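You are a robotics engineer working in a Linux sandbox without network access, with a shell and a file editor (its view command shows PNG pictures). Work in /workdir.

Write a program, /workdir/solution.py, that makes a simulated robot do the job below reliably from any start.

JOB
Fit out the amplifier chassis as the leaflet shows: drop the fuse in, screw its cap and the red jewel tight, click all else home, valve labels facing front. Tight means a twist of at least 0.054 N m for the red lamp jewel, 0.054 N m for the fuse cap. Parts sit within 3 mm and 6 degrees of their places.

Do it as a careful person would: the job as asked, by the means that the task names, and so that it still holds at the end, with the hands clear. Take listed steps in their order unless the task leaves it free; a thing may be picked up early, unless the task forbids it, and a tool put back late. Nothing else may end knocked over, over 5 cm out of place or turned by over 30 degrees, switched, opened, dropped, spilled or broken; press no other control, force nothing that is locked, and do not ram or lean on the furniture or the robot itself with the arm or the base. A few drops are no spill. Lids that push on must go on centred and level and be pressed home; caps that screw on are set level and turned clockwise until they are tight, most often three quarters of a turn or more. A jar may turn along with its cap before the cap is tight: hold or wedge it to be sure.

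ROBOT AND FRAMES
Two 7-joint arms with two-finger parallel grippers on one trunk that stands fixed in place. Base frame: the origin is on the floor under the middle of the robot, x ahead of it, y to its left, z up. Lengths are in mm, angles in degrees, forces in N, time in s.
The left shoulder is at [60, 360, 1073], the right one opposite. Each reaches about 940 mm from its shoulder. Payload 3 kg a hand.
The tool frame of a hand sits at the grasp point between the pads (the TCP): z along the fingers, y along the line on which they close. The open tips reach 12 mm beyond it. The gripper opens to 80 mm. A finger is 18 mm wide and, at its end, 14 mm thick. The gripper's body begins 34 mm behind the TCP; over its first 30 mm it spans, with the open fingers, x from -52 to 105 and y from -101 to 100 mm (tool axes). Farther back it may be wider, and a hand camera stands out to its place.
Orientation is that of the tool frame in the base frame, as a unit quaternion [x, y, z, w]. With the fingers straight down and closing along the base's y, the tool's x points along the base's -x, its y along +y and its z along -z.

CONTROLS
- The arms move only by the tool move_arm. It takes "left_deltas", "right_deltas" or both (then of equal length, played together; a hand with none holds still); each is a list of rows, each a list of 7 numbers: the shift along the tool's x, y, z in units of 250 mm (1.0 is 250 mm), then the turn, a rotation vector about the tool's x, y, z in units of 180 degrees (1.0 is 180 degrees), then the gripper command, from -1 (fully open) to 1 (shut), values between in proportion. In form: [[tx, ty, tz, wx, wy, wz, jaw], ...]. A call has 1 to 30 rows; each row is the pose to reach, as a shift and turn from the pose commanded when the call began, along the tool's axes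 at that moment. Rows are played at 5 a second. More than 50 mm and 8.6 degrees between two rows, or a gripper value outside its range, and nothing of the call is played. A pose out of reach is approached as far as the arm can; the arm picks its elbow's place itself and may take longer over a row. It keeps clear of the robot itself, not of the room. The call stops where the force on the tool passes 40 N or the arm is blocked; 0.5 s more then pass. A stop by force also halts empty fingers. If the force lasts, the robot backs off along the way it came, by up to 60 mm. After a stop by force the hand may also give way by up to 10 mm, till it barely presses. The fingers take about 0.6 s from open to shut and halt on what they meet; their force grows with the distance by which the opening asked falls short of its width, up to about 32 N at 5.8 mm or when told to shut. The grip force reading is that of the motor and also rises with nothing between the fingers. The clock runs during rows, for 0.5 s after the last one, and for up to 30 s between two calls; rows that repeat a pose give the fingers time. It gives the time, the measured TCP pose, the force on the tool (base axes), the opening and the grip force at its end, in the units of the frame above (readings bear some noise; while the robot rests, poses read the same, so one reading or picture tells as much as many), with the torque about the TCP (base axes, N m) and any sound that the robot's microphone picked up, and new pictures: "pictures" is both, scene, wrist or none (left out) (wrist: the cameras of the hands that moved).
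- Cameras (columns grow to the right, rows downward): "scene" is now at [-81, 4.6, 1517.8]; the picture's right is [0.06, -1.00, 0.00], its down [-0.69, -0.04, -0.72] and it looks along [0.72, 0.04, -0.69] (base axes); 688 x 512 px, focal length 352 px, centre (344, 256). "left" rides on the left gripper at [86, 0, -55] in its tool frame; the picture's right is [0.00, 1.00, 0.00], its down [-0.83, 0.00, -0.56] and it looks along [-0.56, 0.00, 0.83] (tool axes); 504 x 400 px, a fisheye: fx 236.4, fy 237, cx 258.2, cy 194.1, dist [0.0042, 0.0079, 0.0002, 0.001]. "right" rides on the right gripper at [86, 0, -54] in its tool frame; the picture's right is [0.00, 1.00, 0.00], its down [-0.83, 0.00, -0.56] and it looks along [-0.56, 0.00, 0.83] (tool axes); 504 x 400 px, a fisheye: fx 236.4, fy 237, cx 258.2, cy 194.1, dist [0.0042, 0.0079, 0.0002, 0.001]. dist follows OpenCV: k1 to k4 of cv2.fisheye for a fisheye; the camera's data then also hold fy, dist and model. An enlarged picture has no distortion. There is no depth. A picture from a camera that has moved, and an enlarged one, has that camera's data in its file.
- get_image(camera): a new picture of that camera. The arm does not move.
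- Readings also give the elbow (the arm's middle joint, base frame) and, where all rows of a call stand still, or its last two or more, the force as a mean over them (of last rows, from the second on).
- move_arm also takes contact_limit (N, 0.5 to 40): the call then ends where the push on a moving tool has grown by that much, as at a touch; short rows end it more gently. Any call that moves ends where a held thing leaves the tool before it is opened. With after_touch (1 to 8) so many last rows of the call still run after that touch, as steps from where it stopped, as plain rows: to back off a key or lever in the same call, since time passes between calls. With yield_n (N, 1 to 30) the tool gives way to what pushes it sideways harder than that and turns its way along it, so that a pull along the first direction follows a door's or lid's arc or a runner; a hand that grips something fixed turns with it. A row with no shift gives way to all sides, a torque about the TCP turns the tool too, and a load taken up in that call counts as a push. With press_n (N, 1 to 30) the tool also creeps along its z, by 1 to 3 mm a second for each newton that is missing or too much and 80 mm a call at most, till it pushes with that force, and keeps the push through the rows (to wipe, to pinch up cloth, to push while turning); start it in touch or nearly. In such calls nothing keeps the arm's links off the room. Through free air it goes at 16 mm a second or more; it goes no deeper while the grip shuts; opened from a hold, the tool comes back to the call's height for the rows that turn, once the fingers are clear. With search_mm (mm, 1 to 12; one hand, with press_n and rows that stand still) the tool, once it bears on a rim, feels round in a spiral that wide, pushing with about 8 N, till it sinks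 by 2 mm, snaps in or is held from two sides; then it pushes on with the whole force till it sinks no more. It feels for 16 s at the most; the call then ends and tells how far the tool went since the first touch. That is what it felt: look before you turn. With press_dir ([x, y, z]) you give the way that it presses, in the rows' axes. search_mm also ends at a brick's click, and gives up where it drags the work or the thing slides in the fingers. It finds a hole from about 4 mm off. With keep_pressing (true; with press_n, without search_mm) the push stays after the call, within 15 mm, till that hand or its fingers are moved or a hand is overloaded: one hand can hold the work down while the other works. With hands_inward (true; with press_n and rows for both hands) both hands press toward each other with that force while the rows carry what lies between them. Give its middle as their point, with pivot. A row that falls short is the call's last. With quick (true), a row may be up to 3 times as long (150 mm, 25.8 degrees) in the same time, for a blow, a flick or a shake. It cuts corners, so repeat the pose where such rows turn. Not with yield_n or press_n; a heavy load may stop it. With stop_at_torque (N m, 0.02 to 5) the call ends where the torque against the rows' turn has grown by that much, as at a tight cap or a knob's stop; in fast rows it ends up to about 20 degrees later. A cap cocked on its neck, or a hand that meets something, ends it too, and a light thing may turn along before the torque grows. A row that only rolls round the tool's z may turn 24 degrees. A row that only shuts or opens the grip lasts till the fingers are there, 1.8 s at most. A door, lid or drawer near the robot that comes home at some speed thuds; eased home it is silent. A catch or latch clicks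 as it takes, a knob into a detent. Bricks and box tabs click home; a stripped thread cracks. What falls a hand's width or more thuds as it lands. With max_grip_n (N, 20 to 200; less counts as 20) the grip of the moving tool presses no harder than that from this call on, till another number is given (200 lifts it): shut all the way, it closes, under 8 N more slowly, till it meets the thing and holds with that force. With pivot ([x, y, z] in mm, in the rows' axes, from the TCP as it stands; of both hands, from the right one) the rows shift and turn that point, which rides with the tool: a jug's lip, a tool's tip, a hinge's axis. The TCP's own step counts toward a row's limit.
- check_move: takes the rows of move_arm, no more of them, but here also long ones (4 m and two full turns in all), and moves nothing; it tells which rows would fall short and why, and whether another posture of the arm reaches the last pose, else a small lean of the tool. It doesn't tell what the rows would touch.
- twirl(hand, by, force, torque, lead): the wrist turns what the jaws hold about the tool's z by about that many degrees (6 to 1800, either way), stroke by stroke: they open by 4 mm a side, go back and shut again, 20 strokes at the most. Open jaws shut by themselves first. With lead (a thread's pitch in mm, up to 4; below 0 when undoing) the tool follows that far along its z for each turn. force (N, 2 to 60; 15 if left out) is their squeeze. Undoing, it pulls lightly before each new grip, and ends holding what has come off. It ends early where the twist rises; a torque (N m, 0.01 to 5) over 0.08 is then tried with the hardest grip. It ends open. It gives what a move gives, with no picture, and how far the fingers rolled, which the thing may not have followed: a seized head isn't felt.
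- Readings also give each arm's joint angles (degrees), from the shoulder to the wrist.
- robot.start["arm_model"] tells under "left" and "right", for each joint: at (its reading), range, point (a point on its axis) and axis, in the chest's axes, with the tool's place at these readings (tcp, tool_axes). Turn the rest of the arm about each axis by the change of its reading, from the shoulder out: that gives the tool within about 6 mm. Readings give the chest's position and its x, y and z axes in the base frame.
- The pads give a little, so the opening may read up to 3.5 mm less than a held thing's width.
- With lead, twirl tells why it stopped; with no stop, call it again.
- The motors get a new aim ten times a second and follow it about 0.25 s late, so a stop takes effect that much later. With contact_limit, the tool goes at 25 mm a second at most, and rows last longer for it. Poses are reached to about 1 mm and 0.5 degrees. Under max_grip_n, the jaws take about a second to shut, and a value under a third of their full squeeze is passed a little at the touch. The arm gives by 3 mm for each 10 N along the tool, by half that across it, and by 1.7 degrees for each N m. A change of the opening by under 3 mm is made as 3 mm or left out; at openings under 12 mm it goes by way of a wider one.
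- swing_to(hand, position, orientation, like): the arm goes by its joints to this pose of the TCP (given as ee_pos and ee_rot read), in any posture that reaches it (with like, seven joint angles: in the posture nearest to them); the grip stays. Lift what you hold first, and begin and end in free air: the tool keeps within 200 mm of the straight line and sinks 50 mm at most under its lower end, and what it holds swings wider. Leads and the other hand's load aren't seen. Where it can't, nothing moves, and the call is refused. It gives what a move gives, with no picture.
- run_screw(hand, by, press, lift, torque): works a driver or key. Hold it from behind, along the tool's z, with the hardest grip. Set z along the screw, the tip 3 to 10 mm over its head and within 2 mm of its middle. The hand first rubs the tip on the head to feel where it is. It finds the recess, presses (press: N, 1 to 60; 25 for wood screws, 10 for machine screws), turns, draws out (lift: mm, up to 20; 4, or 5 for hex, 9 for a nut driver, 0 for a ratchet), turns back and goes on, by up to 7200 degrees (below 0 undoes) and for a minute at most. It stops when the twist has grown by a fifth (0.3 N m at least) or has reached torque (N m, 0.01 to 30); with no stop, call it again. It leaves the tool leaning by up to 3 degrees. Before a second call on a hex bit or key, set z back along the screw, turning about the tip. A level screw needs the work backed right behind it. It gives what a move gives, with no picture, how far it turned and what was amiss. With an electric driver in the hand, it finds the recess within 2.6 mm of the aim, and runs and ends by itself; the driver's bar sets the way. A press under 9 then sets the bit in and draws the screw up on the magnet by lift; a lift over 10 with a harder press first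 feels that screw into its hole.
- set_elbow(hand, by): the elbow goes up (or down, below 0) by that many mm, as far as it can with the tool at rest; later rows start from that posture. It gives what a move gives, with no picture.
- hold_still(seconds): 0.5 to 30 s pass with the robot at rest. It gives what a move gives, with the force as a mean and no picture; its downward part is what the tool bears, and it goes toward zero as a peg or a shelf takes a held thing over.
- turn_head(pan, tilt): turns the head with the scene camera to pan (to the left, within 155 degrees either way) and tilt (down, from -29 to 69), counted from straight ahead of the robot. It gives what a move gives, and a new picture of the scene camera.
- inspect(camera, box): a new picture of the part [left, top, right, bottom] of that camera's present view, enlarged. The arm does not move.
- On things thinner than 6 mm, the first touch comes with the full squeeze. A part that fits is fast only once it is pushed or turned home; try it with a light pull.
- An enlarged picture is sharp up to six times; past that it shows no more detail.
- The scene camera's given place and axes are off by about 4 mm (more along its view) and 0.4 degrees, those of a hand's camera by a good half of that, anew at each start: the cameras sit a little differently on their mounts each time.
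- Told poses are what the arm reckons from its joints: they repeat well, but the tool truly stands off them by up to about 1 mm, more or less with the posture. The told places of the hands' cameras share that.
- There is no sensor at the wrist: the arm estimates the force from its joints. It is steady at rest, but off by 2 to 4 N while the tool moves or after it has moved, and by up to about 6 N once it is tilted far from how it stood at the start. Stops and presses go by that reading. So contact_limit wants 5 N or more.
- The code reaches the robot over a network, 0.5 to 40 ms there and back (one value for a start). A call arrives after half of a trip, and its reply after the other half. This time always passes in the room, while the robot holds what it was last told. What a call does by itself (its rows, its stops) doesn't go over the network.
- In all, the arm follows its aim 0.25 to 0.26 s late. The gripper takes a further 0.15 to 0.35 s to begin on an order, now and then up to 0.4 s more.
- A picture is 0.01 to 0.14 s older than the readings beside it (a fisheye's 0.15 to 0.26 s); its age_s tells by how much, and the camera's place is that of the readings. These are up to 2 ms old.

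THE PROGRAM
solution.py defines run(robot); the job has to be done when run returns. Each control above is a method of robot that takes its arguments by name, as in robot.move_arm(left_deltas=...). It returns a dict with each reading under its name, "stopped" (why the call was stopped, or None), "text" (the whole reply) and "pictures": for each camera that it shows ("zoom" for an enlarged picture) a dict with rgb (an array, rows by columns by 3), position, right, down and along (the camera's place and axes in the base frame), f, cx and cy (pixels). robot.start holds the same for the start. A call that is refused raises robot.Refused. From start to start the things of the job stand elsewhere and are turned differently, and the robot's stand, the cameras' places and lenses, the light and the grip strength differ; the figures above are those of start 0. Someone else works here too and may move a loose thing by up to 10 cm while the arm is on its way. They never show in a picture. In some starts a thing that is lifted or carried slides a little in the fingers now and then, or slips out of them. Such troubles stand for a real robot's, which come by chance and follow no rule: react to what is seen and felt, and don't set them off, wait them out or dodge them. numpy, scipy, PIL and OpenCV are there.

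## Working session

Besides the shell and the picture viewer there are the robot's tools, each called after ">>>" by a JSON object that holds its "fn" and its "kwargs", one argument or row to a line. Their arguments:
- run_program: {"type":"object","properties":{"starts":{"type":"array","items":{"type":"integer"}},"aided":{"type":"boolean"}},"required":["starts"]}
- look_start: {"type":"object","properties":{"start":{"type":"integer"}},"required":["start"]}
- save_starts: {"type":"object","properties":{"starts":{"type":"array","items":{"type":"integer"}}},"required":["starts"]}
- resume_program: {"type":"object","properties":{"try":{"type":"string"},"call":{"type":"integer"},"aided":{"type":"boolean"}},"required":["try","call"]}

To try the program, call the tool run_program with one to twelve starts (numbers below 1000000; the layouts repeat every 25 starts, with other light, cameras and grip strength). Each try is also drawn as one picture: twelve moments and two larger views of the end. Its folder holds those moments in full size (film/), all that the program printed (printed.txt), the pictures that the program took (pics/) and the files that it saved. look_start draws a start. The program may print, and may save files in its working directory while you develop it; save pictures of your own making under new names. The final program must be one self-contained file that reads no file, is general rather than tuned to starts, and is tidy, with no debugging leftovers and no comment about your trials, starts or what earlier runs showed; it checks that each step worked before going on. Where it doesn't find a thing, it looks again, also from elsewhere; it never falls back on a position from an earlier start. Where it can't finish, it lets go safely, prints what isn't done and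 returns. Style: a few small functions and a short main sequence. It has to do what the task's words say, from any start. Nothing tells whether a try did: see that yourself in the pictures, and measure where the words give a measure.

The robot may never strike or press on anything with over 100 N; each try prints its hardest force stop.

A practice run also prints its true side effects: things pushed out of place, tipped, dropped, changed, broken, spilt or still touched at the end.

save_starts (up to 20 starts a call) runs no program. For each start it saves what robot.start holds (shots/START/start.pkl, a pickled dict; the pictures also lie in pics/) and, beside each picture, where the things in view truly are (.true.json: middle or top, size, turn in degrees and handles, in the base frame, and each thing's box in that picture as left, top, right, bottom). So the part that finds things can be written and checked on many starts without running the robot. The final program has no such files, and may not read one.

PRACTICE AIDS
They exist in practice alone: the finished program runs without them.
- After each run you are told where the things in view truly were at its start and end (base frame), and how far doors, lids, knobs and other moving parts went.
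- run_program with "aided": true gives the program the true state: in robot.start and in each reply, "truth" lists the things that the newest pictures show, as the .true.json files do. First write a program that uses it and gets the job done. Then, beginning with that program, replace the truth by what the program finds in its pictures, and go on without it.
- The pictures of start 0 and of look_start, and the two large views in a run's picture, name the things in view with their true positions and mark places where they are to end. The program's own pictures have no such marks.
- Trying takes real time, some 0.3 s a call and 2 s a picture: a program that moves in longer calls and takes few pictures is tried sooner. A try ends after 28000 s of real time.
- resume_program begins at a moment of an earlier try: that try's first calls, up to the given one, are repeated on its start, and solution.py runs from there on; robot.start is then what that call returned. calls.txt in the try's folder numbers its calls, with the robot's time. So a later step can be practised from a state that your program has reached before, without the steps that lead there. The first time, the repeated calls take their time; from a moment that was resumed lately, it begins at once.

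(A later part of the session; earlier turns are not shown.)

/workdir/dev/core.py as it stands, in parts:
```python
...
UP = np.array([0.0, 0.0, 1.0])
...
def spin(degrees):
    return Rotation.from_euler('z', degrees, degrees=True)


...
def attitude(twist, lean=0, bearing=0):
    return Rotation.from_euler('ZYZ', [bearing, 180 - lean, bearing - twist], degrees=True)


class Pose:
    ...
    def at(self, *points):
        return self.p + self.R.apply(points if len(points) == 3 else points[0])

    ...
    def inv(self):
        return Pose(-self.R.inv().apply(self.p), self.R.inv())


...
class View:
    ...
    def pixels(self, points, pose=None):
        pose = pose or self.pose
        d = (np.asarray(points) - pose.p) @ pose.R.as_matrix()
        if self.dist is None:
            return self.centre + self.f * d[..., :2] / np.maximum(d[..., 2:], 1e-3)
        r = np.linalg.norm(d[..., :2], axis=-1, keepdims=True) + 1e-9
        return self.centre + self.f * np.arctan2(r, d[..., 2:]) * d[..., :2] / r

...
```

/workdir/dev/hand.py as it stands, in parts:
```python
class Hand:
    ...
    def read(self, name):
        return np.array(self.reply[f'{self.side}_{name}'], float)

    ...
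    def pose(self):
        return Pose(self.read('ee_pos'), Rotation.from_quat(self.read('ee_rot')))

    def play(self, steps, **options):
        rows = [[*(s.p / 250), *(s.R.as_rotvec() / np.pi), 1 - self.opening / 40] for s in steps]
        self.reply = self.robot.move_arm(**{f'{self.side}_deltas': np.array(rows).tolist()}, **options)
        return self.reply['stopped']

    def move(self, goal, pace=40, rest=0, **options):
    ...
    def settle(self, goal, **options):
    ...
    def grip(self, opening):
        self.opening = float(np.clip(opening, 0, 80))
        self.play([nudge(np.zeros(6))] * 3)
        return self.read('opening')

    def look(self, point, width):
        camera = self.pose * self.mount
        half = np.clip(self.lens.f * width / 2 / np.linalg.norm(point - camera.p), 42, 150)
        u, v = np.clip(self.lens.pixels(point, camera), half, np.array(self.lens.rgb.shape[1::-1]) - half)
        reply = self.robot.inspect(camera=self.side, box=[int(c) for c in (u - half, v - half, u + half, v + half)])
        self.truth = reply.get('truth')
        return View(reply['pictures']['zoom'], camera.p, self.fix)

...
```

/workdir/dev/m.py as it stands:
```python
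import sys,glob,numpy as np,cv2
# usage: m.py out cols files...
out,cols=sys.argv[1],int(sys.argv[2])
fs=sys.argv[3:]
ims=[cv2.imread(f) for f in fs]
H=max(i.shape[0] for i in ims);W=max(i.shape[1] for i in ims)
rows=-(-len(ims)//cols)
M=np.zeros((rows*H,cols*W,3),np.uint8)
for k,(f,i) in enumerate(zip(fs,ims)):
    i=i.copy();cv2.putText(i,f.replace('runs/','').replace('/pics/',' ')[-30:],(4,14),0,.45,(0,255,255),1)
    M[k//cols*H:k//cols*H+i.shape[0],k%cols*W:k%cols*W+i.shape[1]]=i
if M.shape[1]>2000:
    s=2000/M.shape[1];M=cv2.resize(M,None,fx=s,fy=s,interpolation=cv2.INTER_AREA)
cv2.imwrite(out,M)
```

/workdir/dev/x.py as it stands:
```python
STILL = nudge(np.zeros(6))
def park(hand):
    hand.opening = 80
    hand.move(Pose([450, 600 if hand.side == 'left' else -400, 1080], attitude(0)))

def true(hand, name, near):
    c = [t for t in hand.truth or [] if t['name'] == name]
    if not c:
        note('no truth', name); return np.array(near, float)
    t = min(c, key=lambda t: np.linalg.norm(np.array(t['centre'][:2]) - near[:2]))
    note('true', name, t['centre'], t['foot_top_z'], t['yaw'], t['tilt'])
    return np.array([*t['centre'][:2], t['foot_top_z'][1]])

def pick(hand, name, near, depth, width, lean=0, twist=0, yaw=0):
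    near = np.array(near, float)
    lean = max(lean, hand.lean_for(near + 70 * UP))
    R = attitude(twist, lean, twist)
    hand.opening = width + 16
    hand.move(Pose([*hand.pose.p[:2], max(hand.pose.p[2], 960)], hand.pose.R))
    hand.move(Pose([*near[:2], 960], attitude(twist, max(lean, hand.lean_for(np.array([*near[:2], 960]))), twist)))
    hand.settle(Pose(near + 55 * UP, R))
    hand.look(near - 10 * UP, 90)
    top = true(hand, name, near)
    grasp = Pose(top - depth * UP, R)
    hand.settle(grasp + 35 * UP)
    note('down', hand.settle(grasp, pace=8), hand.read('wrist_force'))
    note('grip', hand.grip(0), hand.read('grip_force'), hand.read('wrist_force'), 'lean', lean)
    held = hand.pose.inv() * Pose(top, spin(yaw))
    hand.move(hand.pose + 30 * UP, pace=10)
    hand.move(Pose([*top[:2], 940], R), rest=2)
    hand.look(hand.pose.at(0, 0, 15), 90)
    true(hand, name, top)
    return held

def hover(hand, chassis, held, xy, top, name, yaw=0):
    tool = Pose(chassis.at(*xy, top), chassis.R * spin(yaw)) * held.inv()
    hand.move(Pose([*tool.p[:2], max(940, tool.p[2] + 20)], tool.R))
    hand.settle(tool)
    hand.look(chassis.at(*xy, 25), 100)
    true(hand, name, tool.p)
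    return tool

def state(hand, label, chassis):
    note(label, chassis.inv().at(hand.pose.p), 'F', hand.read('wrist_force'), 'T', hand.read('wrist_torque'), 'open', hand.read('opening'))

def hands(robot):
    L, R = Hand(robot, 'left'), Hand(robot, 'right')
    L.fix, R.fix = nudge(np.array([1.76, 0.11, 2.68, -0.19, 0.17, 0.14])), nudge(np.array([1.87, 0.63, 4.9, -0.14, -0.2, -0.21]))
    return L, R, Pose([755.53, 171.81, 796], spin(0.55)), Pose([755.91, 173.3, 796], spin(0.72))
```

View /workdir/dev/a.png

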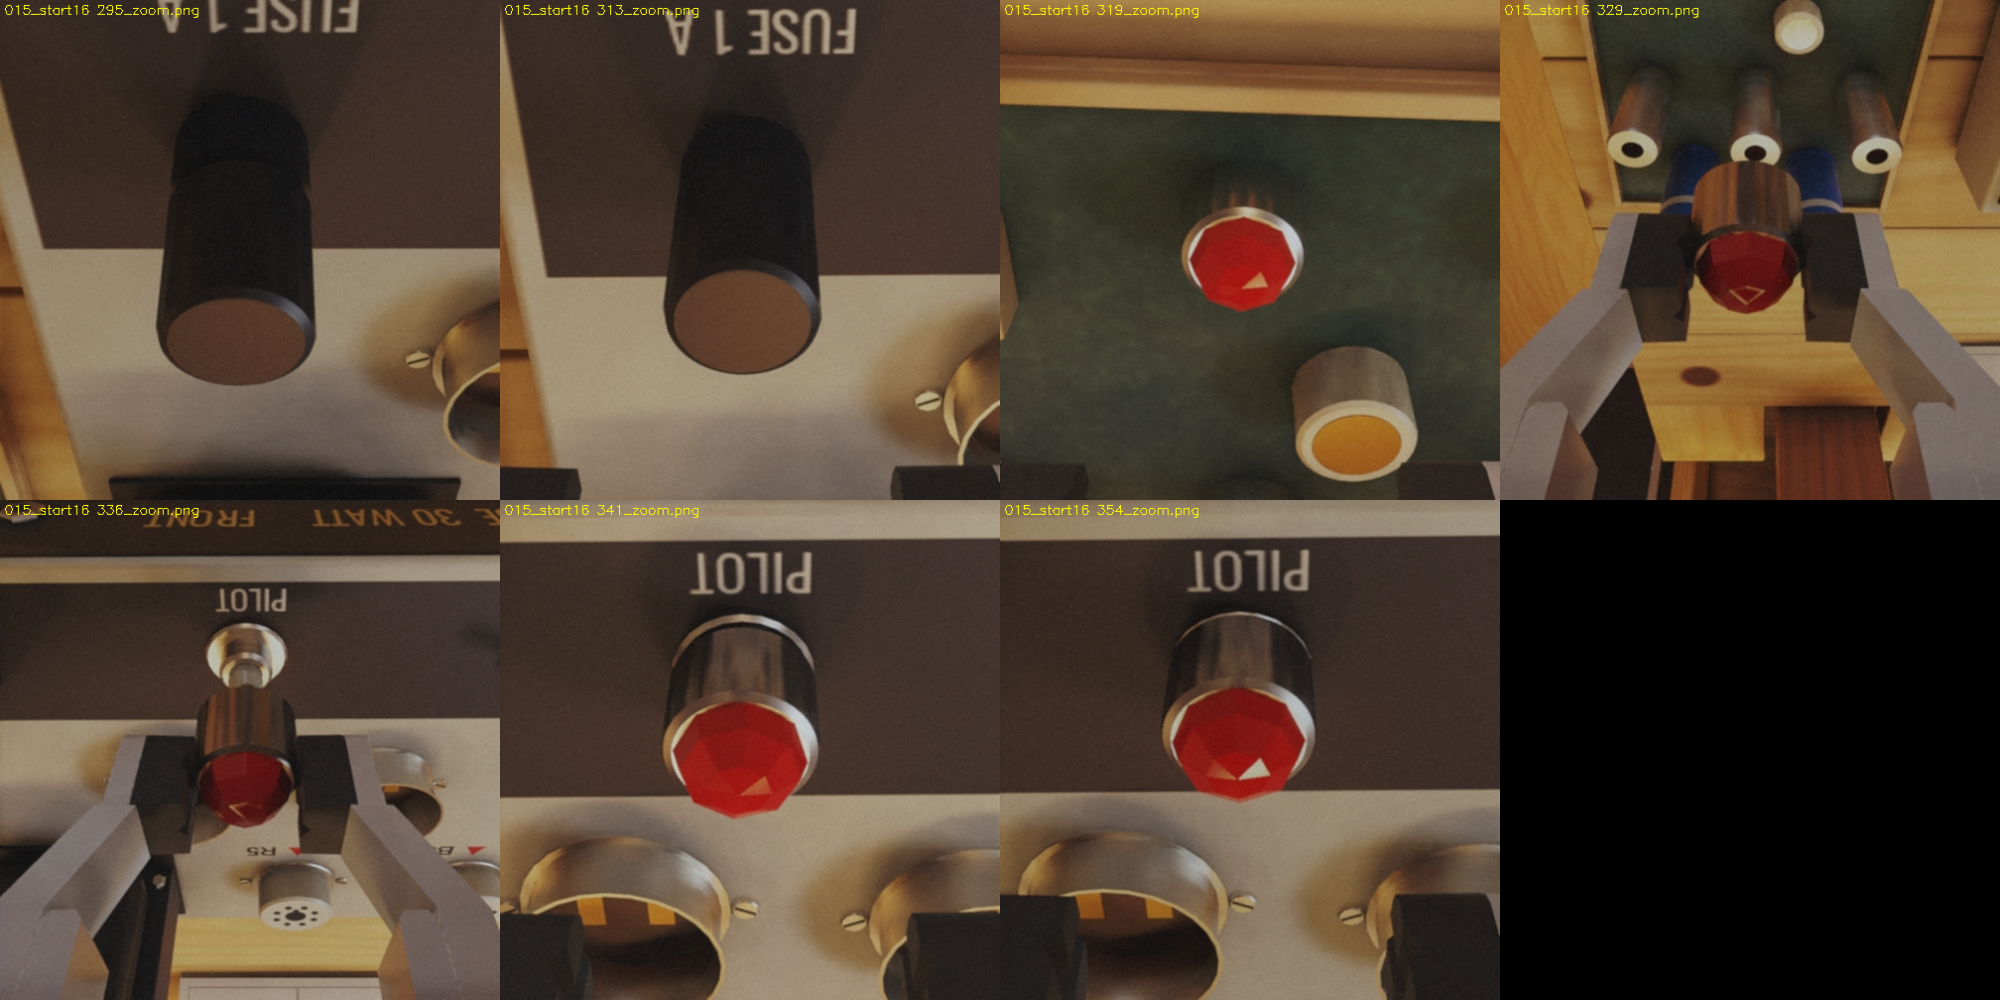

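```bash
cd /workdir; tail -1 runs/015_start16/calls.txt; cat > dev/e4.py <<'EOF'

def run(robot):
    L, R, cl, cr = hands(robot)
    cr = Pose([755.8, 172.8, 796], spin(0.3))
    R.opening = 35
    R.settle(Pose(cr.at(-75, -85, 23), attitude(0)), pace=8)
    for t in (0.075, 0.1, 0.1, 0.13, 0.17, 0.25, 0.4, 0.6):
        R.reply = robot.twirl(hand='right', by=120, force=15, torque=t, lead=1)
        state(R, f'twirled {t}', cr)
    R.move(R.pose + 150 * UP)
    R.opening = 80
    scene = View(robot.turn_head(pan=0, tilt=38)['pictures']['scene'])
    for tw, lean in ((0, 0), (90, 0), (90, 45)):
        R.move(Pose([480, -60, 1080], attitude(tw, lean, 90)), rest=3)
        u, v = scene.pixels(R.pose.at(20, 0, -60))
        robot.inspect(camera='scene', box=[int(u-100), int(v-75), int(u+100), int(v+75)])
    R.move(Pose([600, -60, 1050], attitude(0, 80, 90)), rest=3)
    L.move(Pose([600, 300, 1050], attitude(0, 80, -90)), rest=3)
    L.look(R.pose.at(20, 0, -40), 300)
    R.move(Pose([600, 20, 1150], attitude(0, 0, 90)), rest=3)
    L.look(R.pose.at(20, 0, -40), 300)
EOF
cat dev/core.py dev/hand.py dev/x.py dev/e4.py dev/devtail.py > solution.py
```

```text
307 593.8 s inspect
```

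>>> {"fn": "resume_program", "kwargs": {
  "try": "015_start16",
  "call": 307,
  "aided": true
}}

```text
start 16: the program ran to its end; ended at 753 s after 30 calls; force stops 0; side effects: kit chassis was pushed out of place; picture: runs/016_start16/film.png
truly, at the start (base frame, mm): small valve middle [741.0, 571.0, 776.0], turned -95.0 degrees; small valve middle [736.0, 509.0, 776.0], turned -95.0 degrees; small valve middle [731.0, 447.0, 776.0], turned -95.0 degrees; black based valve middle [826.0, 564.0, 802.0], turned -95.0 degrees; black based valve middle [821.0, 502.0, 802.0], turned -95.0 degrees; rectifier valve middle [816.0, 440.0, 808.0], turned -95.0 degrees; screening can middle [802.0, -109.0, 776.0], turned -92.0 degrees; screening can middle [800.0, -173.0, 776.0], turned -92.0 degrees; screening can middle [797.0, -237.0, 776.0], turned -92.0 degrees; blue smoothing capacitor middle [868.0, -136.0, 777.0], turned -92.0 degrees; blue smoothing capacitor middle [865.0, -216.0, 777.0], turned -92.0 degrees; amplifier knob middle [710.0, -101.0, 754.0], turned -92.0 degrees; amplifier knob middle [753.0, -149.0, 754.0], turned -92.0 degrees; red lamp jewel middle [704.0, -173.0, 758.0], turned -92.0 degrees; fuse cap middle [751.0, -201.0, 758.0], turned -92.0 degrees; chassis parts tray middle [792.0, -173.0, 749.0], turned -92.0 degrees
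truly, at the end (base frame, mm): small valve middle [741.0, 571.0, 776.0], turned -95.0 degrees; small valve middle [736.0, 509.0, 776.0], turned -95.0 degrees; small valve middle [731.0, 447.0, 776.0], turned -95.0 degrees; black based valve middle [826.0, 564.0, 802.0], turned -95.0 degrees; black based valve middle [821.0, 502.0, 802.0], turned -95.0 degrees; rectifier valve middle [816.0, 440.0, 808.0], turned -95.0 degrees; screening can middle [802.0, -109.0, 776.0], turned -92.0 degrees; screening can middle [800.0, -173.0, 776.0], turned -92.0 degrees; screening can middle [797.0, -237.0, 776.0], turned -92.0 degrees; blue smoothing capacitor middle [868.0, -136.0, 777.0], turned -92.0 degrees; blue smoothing capacitor middle [865.0, -216.0, 777.0], turned -92.0 degrees; amplifier knob middle [710.0, -101.0, 754.0], turned -92.0 degrees; amplifier knob middle [753.0, -149.0, 754.0], turned -92.0 degrees; red lamp jewel middle [681.0, 87.0, 810.0], turned -96.0 degrees; fuse cap middle [689.0, 4.0, 819.0], turned -88.0 degrees; amplifier chassis middle [756.0, 172.0, 803.0], turned -90.0 degrees
```

```bash
cd /workdir; cut -c1-320 runs/016_start16/notes.txt; python3 dev/m.py dev/a.png 3 $(ls runs/016_start16/pics/*zoom.png | tail -5)
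```

```text
#8    > twirl fingers rolled: 2.0 | strokes: 2 | stopped: the twist at the wrist rose to the torque asked for
#8 twirled 0.075 [-74.55 -85.71 22.9] F [-1.2 1.1 1] T [0 -0.26 0.04] open [35.2]
#9    > twirl fingers rolled: 2.0 | strokes: 2 | stopped: the twist at the wrist rose to the torque asked for
#9 twirled 0.1 [-74.45 -85.81 22.8] F [-1.2 0.8 0.6] T [-0.01 -0.1 0.11] open [35.6]
#10    > twirl fingers rolled: 2.0 | strokes: 2 | stopped: the twist at the wrist rose to the torque asked for
#10 twirled 0.1 [-74.45 -85.81 22.8] F [-0.9 0.4 0.3] T [0.07 -0.03 -0.01] open [34.6]
#11    > twirl fingers rolled: 2.0 | strokes: 2 | stopped: the twist at the wrist rose to the torque asked for
#11 twirled 0.13 [-74.75 -85.71 22.8] F [-0.8 0.1 0.6] T [-0.07 -0.05 0.19] open [34.6]
#12    > twirl fingers rolled: 1.0 | strokes: 2 | stopped: the twist at the wrist rose to the torque asked for
#12 twirled 0.17 [-74.35 -85.91 22.8] F [-0.5 0.8 0.7] T [-0.21 -0.11 0.05] open [33.8]
#13    > twirl fingers rolled: 71.0 | strokes: 3 | stopped: the twist at the wrist rose to the torque asked for
#13 twirled 0.25 [-75.85 -86 22.9] F [-0.2 0.9 0.8] T [-0.18 -0.11 -0.01] open [34.8]
#14    > twirl fingers rolled: 120.0 | strokes: 2
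#14 twirled 0.4 [-75.05 -85.31 22.4] F [-0.2 -0.3 0.5] T [0.06 -0.05 0.2] open [34]
#15    > twirl fingers rolled: 120.0 | strokes: 2
#15 twirled 0.6 [-75.65 -85.81 22.8] F [-0.7 0.5 2.1] T [0.04 -0.15 0.14] open [34.8]
```

View /workdir/dev/a.png

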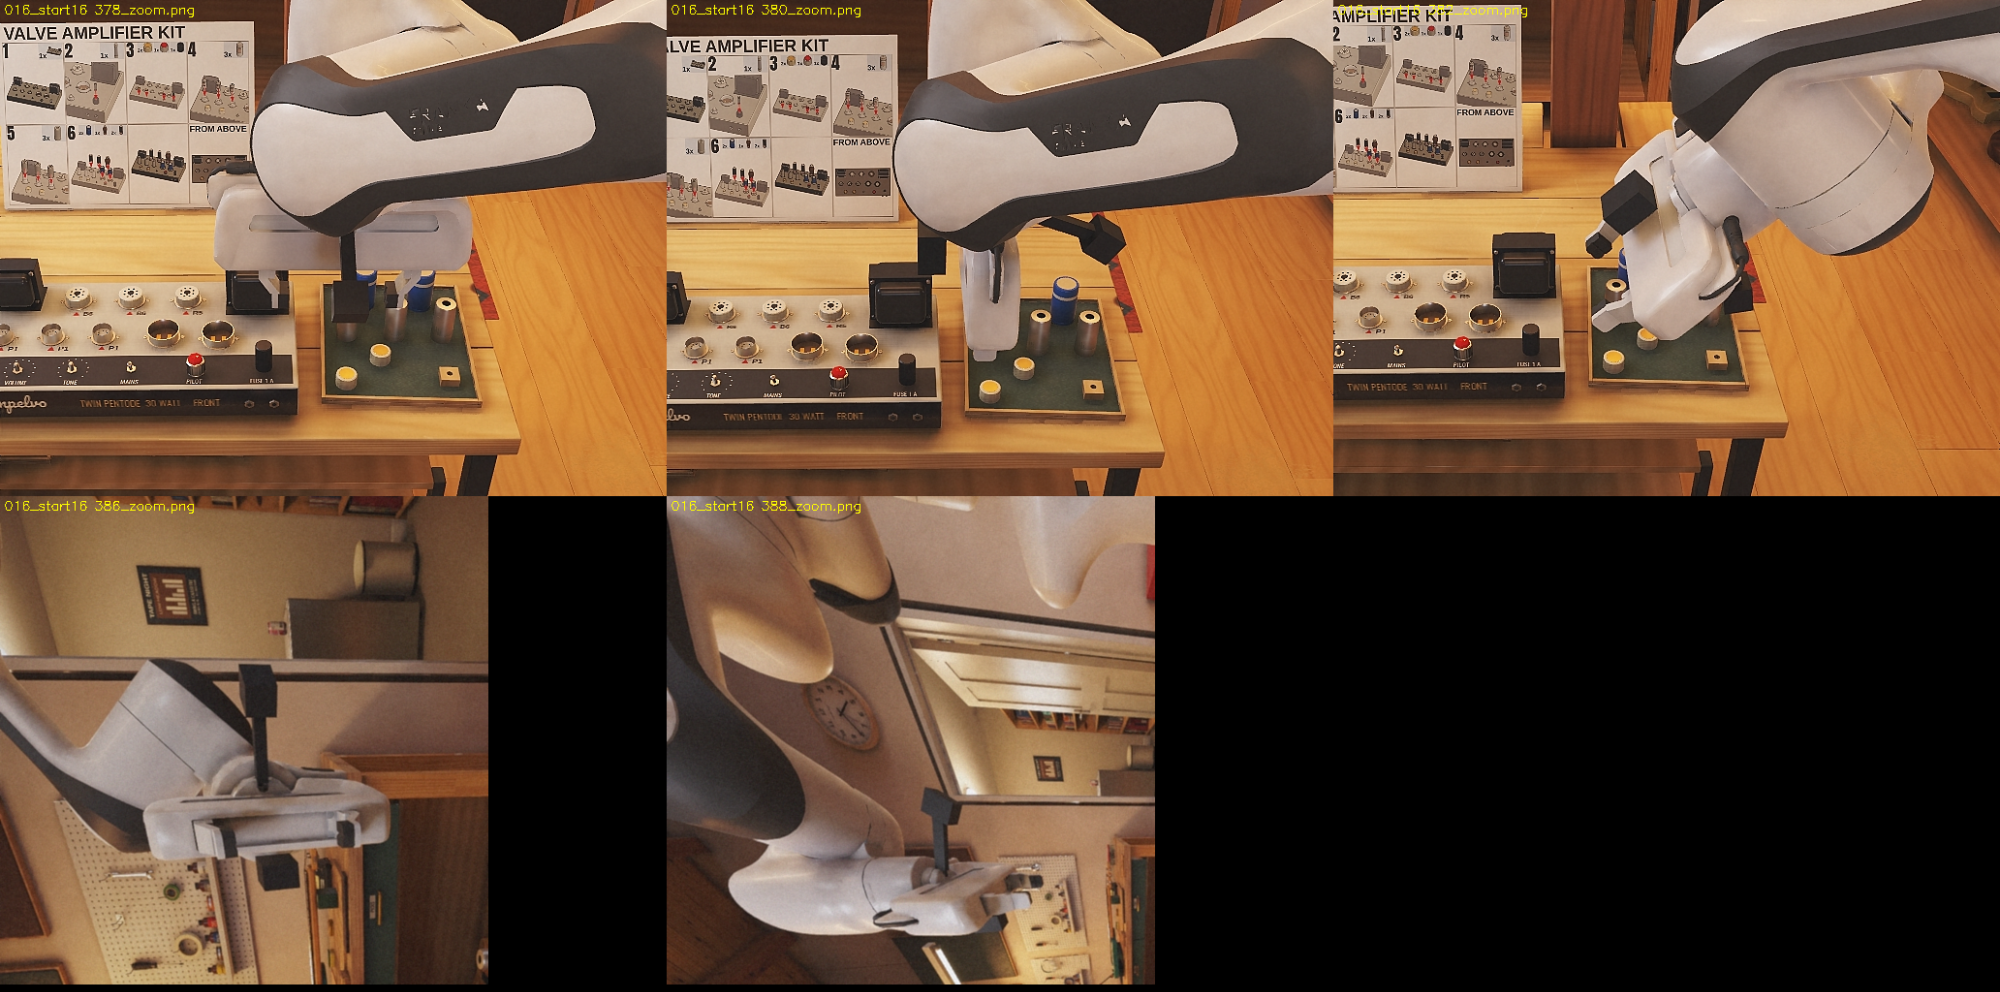

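```bash
cd /workdir; cat >> dev/x.py <<'EOF'

STAGE = (-26, -170)
def stage(R, cr, name, near, depth, width, height, lean):
    held = pick(R, name, near, depth, width, lean=lean)
    tool = hover(R, cr, held, STAGE, height + 30, name)
    R.move(tool + -25 * UP, pace=8)
    R.move(tool + -33 * UP, pace=2, contact_limit=6); state(R, 'staged', cr)
    R.grip(width + 14)
    R.move(R.pose + 100 * UP)
    park(R)
    return cr.at(*STAGE, height)

def push(hand, c, tool, travel, name, width, forces=(5, 10, 15, 20, 25)):
    hand.move(tool + -travel * UP, pace=2, contact_limit=6); state(hand, 'touch', c)
    for f in forces:
        hand.play([STILL] * 6, press_n=f, press_dir=list(hand.pose.R.inv().apply(-UP))); state(hand, f'press {f}', c)
    hand.grip(width + 14)
    hand.move(hand.pose + 45 * UP, rest=2)
    hand.look(tool.p - 30 * UP, 100)
    return true(hand, name, tool.p)

def thumb(hand, c, top, name, forces=(5, 15, 25, 30)):
    hand.move(Pose(top + 40 * UP, hand.pose.R))
    hand.grip(0)
    hand.settle(Pose(top + 17 * UP, hand.pose.R), pace=8)
    for f in forces:
        hand.play([STILL] * 8, press_n=f); state(hand, f'thumb {f}', c)
    hand.move(hand.pose + 45 * UP, rest=2)
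    hand.look(top - 10 * UP, 100)
    return true(hand, name, top)
EOF
cat > dev/e4.py <<'EOF'

def run(robot):
    L, R, cl, cr = hands(robot)
    cr = Pose([755.8, 172.8, 796], spin(0.3))
    cl = Pose([755.5, 171.8, 796], spin(0.4))
    at = stage(R, cr, 'amplifier knob', [753, -149, 763], -2, 27, 17, 15)
    held = pick(L, 'amplifier knob', at, -1, 27)
    tool = hover(L, cl, held, (-72, 68), 13 + 17 + 5, 'amplifier knob')
    top = push(L, cl, tool, 22, 'amplifier knob', 27)
    thumb(L, cl, top, 'amplifier knob')
    held = pick(L, 'small valve', [731, 447, 804], 12, 21, twist=-5, yaw=-5)
    tool = hover(L, cl, held, (-12, 38), 15 + 56 + 5, 'small valve')
    top = push(L, cl, tool, 25, 'small valve', 21)
    thumb(L, cl, top, 'small valve')
    held = pick(L, 'rectifier valve', [816, 440, 869], 14, 40, twist=-5, yaw=-5)
    tool = hover(L, cl, held, (62, -66), 14.5 + 121 + 5, 'rectifier valve')
    top = push(L, cl, tool, 25, 'rectifier valve', 40)
    thumb(L, cl, top, 'rectifier valve')
    park(L)
EOF
sed -i 's/hand.move(Pose(\[\*top\[:2\], 940\], R), rest=2)/hand.move(Pose([*top[:2], max(940, top[2] + 110)], R), rest=2)/; s/max(940, tool.p\[2\] + 20)/max(940, tool.p[2] + 20, hand.pose.p[2])/' dev/x.py
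cat dev/core.py dev/hand.py dev/x.py dev/e4.py dev/devtail.py > solution.py
```

```text
(no output)
```

>>> {"fn": "resume_program", "kwargs": {
  "try": "015_start16",
  "call": 307,
  "aided": true
}}

```text
start 16: the program ran to its end; ended at 794 s after 154 calls; force stops 0; side effects: kit chassis was pushed out of place; picture: runs/017_start16/film.png
truly, at the start (base frame, mm): small valve middle [741.0, 571.0, 776.0], turned -95.0 degrees; small valve middle [736.0, 509.0, 776.0], turned -95.0 degrees; small valve middle [731.0, 447.0, 776.0], turned -95.0 degrees; black based valve middle [826.0, 564.0, 802.0], turned -95.0 degrees; black based valve middle [821.0, 502.0, 802.0], turned -95.0 degrees; rectifier valve middle [816.0, 440.0, 808.0], turned -95.0 degrees; screening can middle [802.0, -109.0, 776.0], turned -92.0 degrees; screening can middle [800.0, -173.0, 776.0], turned -92.0 degrees; screening can middle [797.0, -237.0, 776.0], turned -92.0 degrees; blue smoothing capacitor middle [868.0, -136.0, 777.0], turned -92.0 degrees; blue smoothing capacitor middle [865.0, -216.0, 777.0], turned -92.0 degrees; amplifier knob middle [710.0, -101.0, 754.0], turned -92.0 degrees; amplifier knob middle [753.0, -149.0, 754.0], turned -92.0 degrees; red lamp jewel middle [704.0, -173.0, 758.0], turned -92.0 degrees; fuse cap middle [751.0, -201.0, 758.0], turned -92.0 degrees; chassis parts tray middle [792.0, -173.0, 749.0], turned -92.0 degrees
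truly, at the end (base frame, mm): small valve middle [741.0, 571.0, 776.0], turned -95.0 degrees; small valve middle [736.0, 509.0, 776.0], turned -95.0 degrees; small valve middle [744.0, 210.0, 824.0], turned -89.0 degrees; black based valve middle [826.0, 564.0, 802.0], turned -95.0 degrees; black based valve middle [821.0, 502.0, 802.0], turned -95.0 degrees; rectifier valve middle [819.0, 107.0, 856.0], turned -90.0 degrees; screening can middle [802.0, -109.0, 776.0], turned -92.0 degrees; screening can middle [800.0, -173.0, 776.0], turned -92.0 degrees; screening can middle [797.0, -237.0, 776.0], turned -92.0 degrees; blue smoothing capacitor middle [868.0, -136.0, 777.0], turned -92.0 degrees; blue smoothing capacitor middle [865.0, -216.0, 777.0], turned -92.0 degrees; amplifier knob middle [710.0, -101.0, 754.0], turned -92.0 degrees; amplifier knob middle [683.0, 240.0, 806.0], turned -90.0 degrees; red lamp jewel middle [681.0, 87.0, 810.0], turned -89.0 degrees; fuse cap middle [689.0, 4.0, 819.0], turned -88.0 degrees; hand microphone middle [534.0, 619.0, 774.0], turned 94.0 degrees
```

```bash
cd /workdir; cut -c1-220 runs/017_start16/notes.txt; python3 dev/m.py dev/a.png 5 $(ls runs/017_start16/pics/*zoom.png | tail -18)
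```

```text
#11 true amplifier knob (753.00 -149.00 754.00) (746.00 763.00) -92.00 0
#17 down None [-0.6 0.5 1]
#18 grip [26] [41.5] [-0.5 0.6 1] lean 15
#21 true amplifier knob (754.00 -149.00 930.00) (921.00 938.00) -92.00 0
#26 true amplifier knob (731.00 3.00 834.00) (825.00 843.00) -92.00 0
#28 staged [-26.19 -169.97 17.8] F [-1 -0.2 3] T [0.09 -0.17 0.22] open [26]
#41 true amplifier knob (730.00 3.00 803.00) (795.00 812.00) -92.00 0
#45 down None [0.3 -0.2 0.6]
#46 grip [25.8] [41.5] [0.3 -0.2 0.6] lean 0
#49 true amplifier knob (730.00 4.00 931.00) (922.00 940.00) -92.00 1
#54 true amplifier knob (683.00 239.00 822.00) (814.00 831.00) -91.00 0
#55    > move_arm stopped in row 10 (left hand): the force on the tool changed by as much as was asked; the commanded pose now lies on the row's line, as far along as the tool got
#55 touch [-71.93 67.8 20.1] F [-0.7 0.8 1.8] T [-0.04 -0.13 -0.05] open [25.8]
#56 press 5 [-71.73 67.7 20] F [-2.9 3.2 5.8] T [-0.04 -0.11 -0.02] open [25.8]
#57 press 10 [-71.63 67.7 19.9] F [-4.9 3.8 9.8] T [-0.03 -0.08 0] open [25.8]
#58 press 15 [-71.53 67.7 19.8] F [-4.8 5.1 14.9] T [-0.16 -0.16 -0.07] open [25.8]
#59 press 20 [-71.53 67.8 19.7] F [-6.7 5.6 18.9] T [-0.16 -0.13 -0.07] open [25.8]
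#60    > move_arm heard: snap
#60 press 25 [-71.93 68.2 18.9] F [-11.5 4 23.8] T [0.04 -0.04 -0.07] open [25.8]
#63 true amplifier knob (683.00 240.00 806.00) (797.00 814.00) -91.00 0
#67 thumb 5 [-71.82 68.5 29.4] F [-2.7 1.4 4.4] T [-0.17 -0.15 -0.1] open [0]
#68 thumb 15 [-71.72 68.5 29.4] F [-7.6 2.8 16.3] T [-0.16 -0.02 -0.13] open [0]
#69 thumb 25 [-71.62 68.6 29.3] F [-12.2 3.5 25.9] T [-0.17 0.07 -0.11] open [0]
#70 thumb 30 [-71.62 68.6 29.3] F [-14.2 4 30.1] T [-0.14 0.09 -0.14] open [0]
#72 true amplifier knob (683.00 240.00 806.00) (797.00 814.00) -90.00 0
#78 true small valve (731.00 447.00 776.00) (748.00 804.00) -95.00 0
#82 down None [-0.6 0.5 0.5]
#83 grip [19.8] [42.2] [-0.6 0.5 0.6] lean 0
#86 true small valve (731.00 448.00 925.00) (897.00 954.00) -95.00 0
#91 true small valve (743.00 210.00 844.00) (816.00 872.00) -90.00 1
#92    > move_arm stopped in row 11 (left hand): the force on the tool changed by as much as was asked; the commanded pose now lies on the row's line, as far along as the tool got
#92 touch [-11.03 38.38 50.1] F [-1.1 1.1 1.2] T [-0.14 -0.13 -0.05] open [19.8]
#93 press 5 [-11.43 38.08 49.1] F [-1.4 1.8 4.3] T [-0.2 -0.12 -0.07] open [19.8]
#94 press 10 [-11.23 38.08 48.6] F [-3.9 2.4 9.1] T [-0.14 0.01 -0.07] open [19.8]
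#95 press 15 [-10.54 37.97 46.6] F [-3.4 2.5 14.7] T [-0.16 0 -0.01] open [19.8]
#96    > move_arm heard: snap
#96 press 20 [-10.24 37.77 44] F [-6.8 1.9 20.3] T [0.02 0 -0.06] open [19.8]
#97 press 25 [-10.24 37.77 43.9] F [-5.6 2.2 22.8] T [0.03 -0.04 -0.05] open [19.8]
#100 true small valve (744.00 210.00 824.00) (796.00 853.00) -89.00 2
#104 thumb 5 [-10.64 37.88 67.7] F [-2.1 1.3 5.7] T [-0.07 -0.01 -0.04] open [0]
#105 thumb 15 [-9.73 38.17 67.6] F [-2.3 1 15.1] T [-0.08 0.02 0] open [0]
#106 thumb 25 [-8.74 37.36 67.5] F [-5.8 2.6 24.5] T [-0.21 -0.04 -0.03] open [0]
#107 thumb 30 [-8.34 37.26 67.5] F [-6.6 2.6 30.7] T [-0.15 0 -0.06] open [0]
#109 true small valve (744.00 210.00 824.00) (796.00 853.00) -89.00 2
#115 true rectifier valve (816.00 440.00 808.00) (748.00 869.00) -95.00 0
#121 down None [-0.3 -0.3 -1.1]
#122 grip [35.8] [41.9] [0 0.3 -1.3] lean 0
#125 true rectifier valve (815.00 440.00 933.00) (872.00 995.00) -95.00 1
#127    > move_arm left hand out of reach, approached as far as the arm can: row 3 (row 3: the arm is stretched; short by 10.0 mm and 0.0 degrees)
#131 true rectifier valve (819.00 107.00 876.00) (815.00 937.00) -89.00 1
#132    > move_arm stopped in row 10 (left hand): the force on the tool changed by as much as was asked; the commanded pose now lies on the row's line, as far along as the tool got
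#132 touch [62.75 -65.04 114.9] F [-0.3 1.5 -2.6] T [-0.13 -0.06 -0.02] open [35.6]
#133 press 5 [62.25 -65.04 112.6] F [0.3 2 4.3] T [-0.09 0.14 -0.02] open [35.6]
#134 press 10 [62.55 -65.34 111.7] F [1.1 2 9.5] T [0 0.15 -0.07] open [35.6]
#135 press 15 [62.84 -65.54 110.9] F [0.4 1.4 13.4] T [0.14 0.15 -0.05] open [35.6]
#136    > move_arm heard: snap
#136 press 20 [63.54 -65.65 106.4] F [-1.1 1 17.4] T [0.31 -0.07 -0.05] open [35.6]
#137 press 25 [63.34 -65.84 106.4] F [-3.6 1.8 25] T [0.39 -0.02 -0.03] open [35.6]
#140 true rectifier valve (819.00 107.00 856.00) (796.00 917.00) -90.00 1
#146 thumb 5 [63.15 -65.34 132.4] F [-0.3 0.4 5.7] T [-0.11 0.09 -0.02] open [0]
#147 thumb 15 [63.14 -65.84 132.4] F [-2.6 1.5 14.2] T [-0.08 0.19 -0.01] open [0]
#148 thumb 25 [63.24 -65.84 132.4] F [-3.8 0.6 24.3] T [-0.07 0.27 -0.03] open [0]
#149 thumb 30 [63.24 -65.84 132.4] F [-5.3 1.1 29.7] T [-0.05 0.32 -0.03] open [0]
#151 true rectifier valve (819.00 107.00 856.00) (796.00 917.00) -90.00 1
```

View /workdir/dev/a.png

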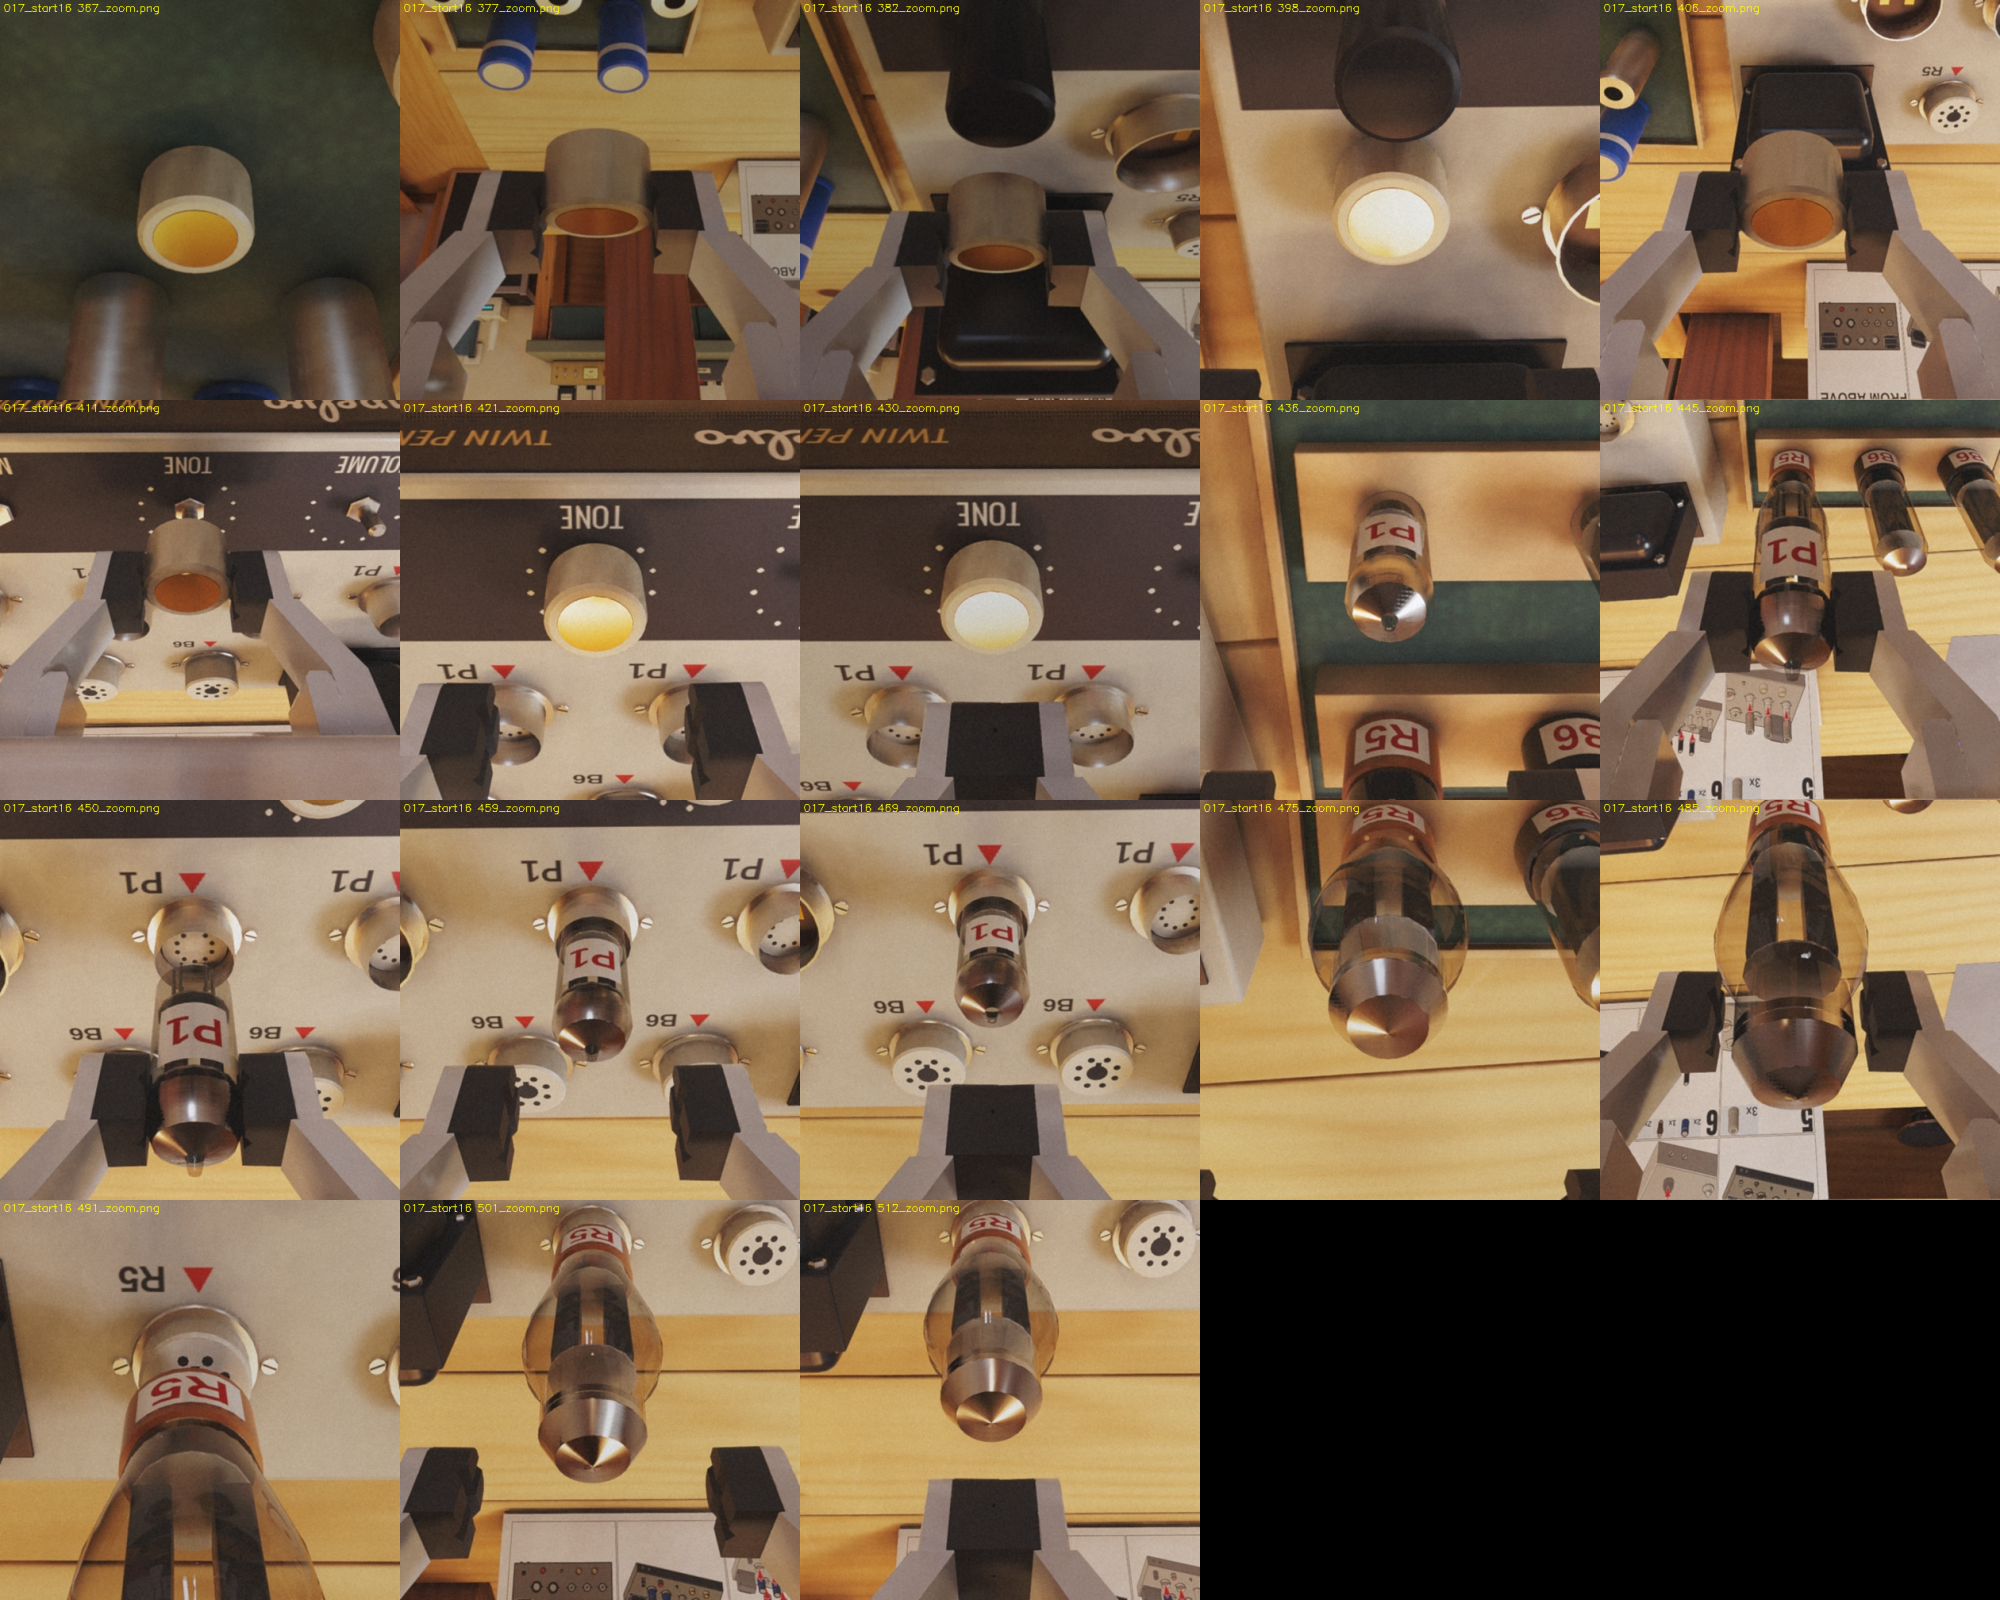

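```bash
cd /workdir; tail -1 runs/017_start16/calls.txt; cat > dev/e4.py <<'EOF'

def probe(hand, c, tool, travel, offsets, force=8):
    for dx, dy, yaw in offsets:
        t = Pose(tool.p + [dx, dy, 0], spin(yaw) * tool.R)
        hand.settle(t)
        hand.move(t + -travel * UP, pace=3, contact_limit=7)
        z = c.inv().at(hand.pose.p)[2]
        hand.play([STILL] * 8, press_n=force, press_dir=list(hand.pose.R.inv().apply(-UP))); state(hand, f'probe {dx} {dy} {yaw} touch {z:.1f}', c)
        hand.move(Pose([*hand.pose.p[:2], t.p[2]], hand.pose.R), pace=5)
    hand.settle(tool)

def run(robot):
    L, R, cl, cr = hands(robot)
    cr = Pose([755.8, 172.8, 796], spin(0.3))
    cl = Pose([755.9, 171.9, 796], spin(0.4))
    at = stage(R, cr, 'screening can', [802, -109, 806], 8, 29, 60, 0)
    held = pick(L, 'screening can', at, 8, 29)
    tool = hover(L, cl, held, (-12, 38), 57 + 60 + 3, 'screening can')
    probe(L, cl, tool, 62, [(3, 0, 0), (2, 0, 0), (1, 0, 0)], 5)
    top = push(L, cl, tool, 62, 'screening can', 29)
    held = pick(L, 'small valve', [736, 509, 804], 14, 21, twist=-5, yaw=-5)
    tool = hover(L, cl, held, (-12, 103), 15 + 56 + 3, 'small valve')
    probe(L, cl, tool, 23, [(0, 4, 0), (0, 3, 0), (0, 2, 0), (0, 0, 25), (0, 0, 12), (0, 0, 6), (0, 0, 0)])
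    top = push(L, cl, tool, 25, 'small valve', 21)
    held = pick(L, 'black based valve', [821, 502, 856], 18, 33, twist=-5, yaw=-5)
    tool = hover(L, cl, held, (62, 10), 14.5 + 108 + 3, 'black based valve')
    probe(L, cl, tool, 23, [(0, 4, 0), (0, 3, 0), (0, 2, 0), (0, 1, 0), (0, 0, 25), (0, 0, 12), (0, 0, 6), (0, 0, 0)])
    top = push(L, cl, tool, 25, 'black based valve', 33)
    held = pick(L, 'amplifier knob', stage(R, cr, 'amplifier knob', [710, -101, 763], -2, 27, 17, 0) if park(L) is None else 0, -1, 27)
    tool = hover(L, cl, held, (-72, 135), 13 + 17 + 3, 'amplifier knob')
    probe(L, cl, tool, 20, [(0, 4, 0), (0, 3, 0), (0, 2, 0), (0, 1, 0), (0, 0, 25)])
    top = push(L, cl, tool, 20, 'amplifier knob', 27)
    L.move(L.pose + 130 * UP)
    park(L)
    held = pick(R, 'blue smoothing capacitor', [868, -136, 809], 10, 35)
    tool = hover(R, cr, held, (-16, -110), 14 + 63 + 3, 'blue smoothing capacitor')
    probe(R, cr, tool, 23, [(0, 4, 0), (0, 3, 0), (0, 2, 0), (0, 0, 25)], 5)
    top = push(R, cr, tool, 25, 'blue smoothing capacitor', 35)
    R.move(R.pose + 100 * UP)
    park(R)
EOF
sed -i 's/hand.move(Pose(\[\*hand.pose.p\[:2\], max(hand.pose.p\[2\], 960)\], hand.pose.R))/hand.move(Pose([*hand.pose.p[:2], max(hand.pose.p[2], 960)], hand.pose.R))/; s/max(940, top\[2\] + 110)/max(950, top[2] + 130)/' dev/x.py
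python3 - <<'EOF'
s=open('/workdir/dev/e4.py').read()
s=s.replace("""    held = pick(L, 'amplifier knob', stage(R, cr, 'amplifier knob', [710, -101, 763], -2, 27, 17, 0) if park(L) is None else 0, -1, 27)
    tool = hover(L, cl, held, (-72, 135), 13 + 17 + 3, 'amplifier knob')
    probe(L, cl, tool, 20, [(0, 4, 0), (0, 3, 0), (0, 2, 0), (0, 1, 0), (0, 0, 25)])
    top = push(L, cl, tool, 20, 'amplifier knob', 27)
    L.move(L.pose + 130 * UP)
""","""    L.move(L.pose + 30 * UP)
""")
open('/workdir/dev/e4.py','w').write(s)
EOF
cat dev/core.py dev/hand.py dev/x.py dev/e4.py dev/devtail.py > solution.py
```

```text
461 794.4 s move_arm
```

>>> {"fn": "resume_program", "kwargs": {
  "try": "017_start16",
  "call": 461,
  "aided": true
}}

```text
start 16: the program ran to its end; ended at 1210 s after 302 calls; force stops 3, the hardest at 47 N; side effects: kit chassis was pushed out of place; picture: runs/018_start16/film.png
truly, at the start (base frame, mm): small valve middle [741.0, 571.0, 776.0], turned -95.0 degrees; small valve middle [736.0, 509.0, 776.0], turned -95.0 degrees; small valve middle [731.0, 447.0, 776.0], turned -95.0 degrees; black based valve middle [826.0, 564.0, 802.0], turned -95.0 degrees; black based valve middle [821.0, 502.0, 802.0], turned -95.0 degrees; rectifier valve middle [816.0, 440.0, 808.0], turned -95.0 degrees; screening can middle [802.0, -109.0, 776.0], turned -92.0 degrees; screening can middle [800.0, -173.0, 776.0], turned -92.0 degrees; screening can middle [797.0, -237.0, 776.0], turned -92.0 degrees; blue smoothing capacitor middle [868.0, -136.0, 777.0], turned -92.0 degrees; blue smoothing capacitor middle [865.0, -216.0, 777.0], turned -92.0 degrees; amplifier knob middle [710.0, -101.0, 754.0], turned -92.0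 degrees; amplifier knob middle [753.0, -149.0, 754.0], turned -92.0 degrees; red lamp jewel middle [704.0, -173.0, 758.0], turned -92.0 degrees; fuse cap middle [751.0, -201.0, 758.0], turned -92.0 degrees; chassis parts tray middle [792.0, -173.0, 749.0], turned -92.0 degrees
truly, at the end (base frame, mm): small valve middle [741.0, 571.0, 776.0], turned -95.0 degrees; small valve middle [743.0, 275.0, 828.0], turned -89.0 degrees; small valve middle [742.0, 210.0, 824.0], turned -89.0 degrees; black based valve middle [826.0, 564.0, 802.0], turned -95.0 degrees; black based valve middle [816.0, 183.0, 850.0], turned -89.0 degrees; rectifier valve middle [817.0, 107.0, 856.0], turned -89.0 degrees; screening can middle [802.0, -109.0, 776.0], turned -92.0 degrees; screening can middle [800.0, -173.0, 776.0], turned -92.0 degrees; screening can middle [797.0, -237.0, 776.0], turned -92.0 degrees; blue smoothing capacitor middle [740.0, 62.0, 827.0], turned -92.0 degrees; blue smoothing capacitor middle [865.0, -216.0, 777.0], turned -92.0 degrees; amplifier knob middle [710.0, -101.0, 754.0], turned -92.0 degrees; amplifier knob middle [681.0, 239.0, 807.0], turned -110.0 degrees; red lamp jewel middle [681.0, 86.0, 810.0], turned -89.0 degrees; fuse cap middle [689.0, 3.0, 819.0], turned -88.0 degrees; hand microphone middle [534.0, 619.0, 774.0], turned 94.0 degrees
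```

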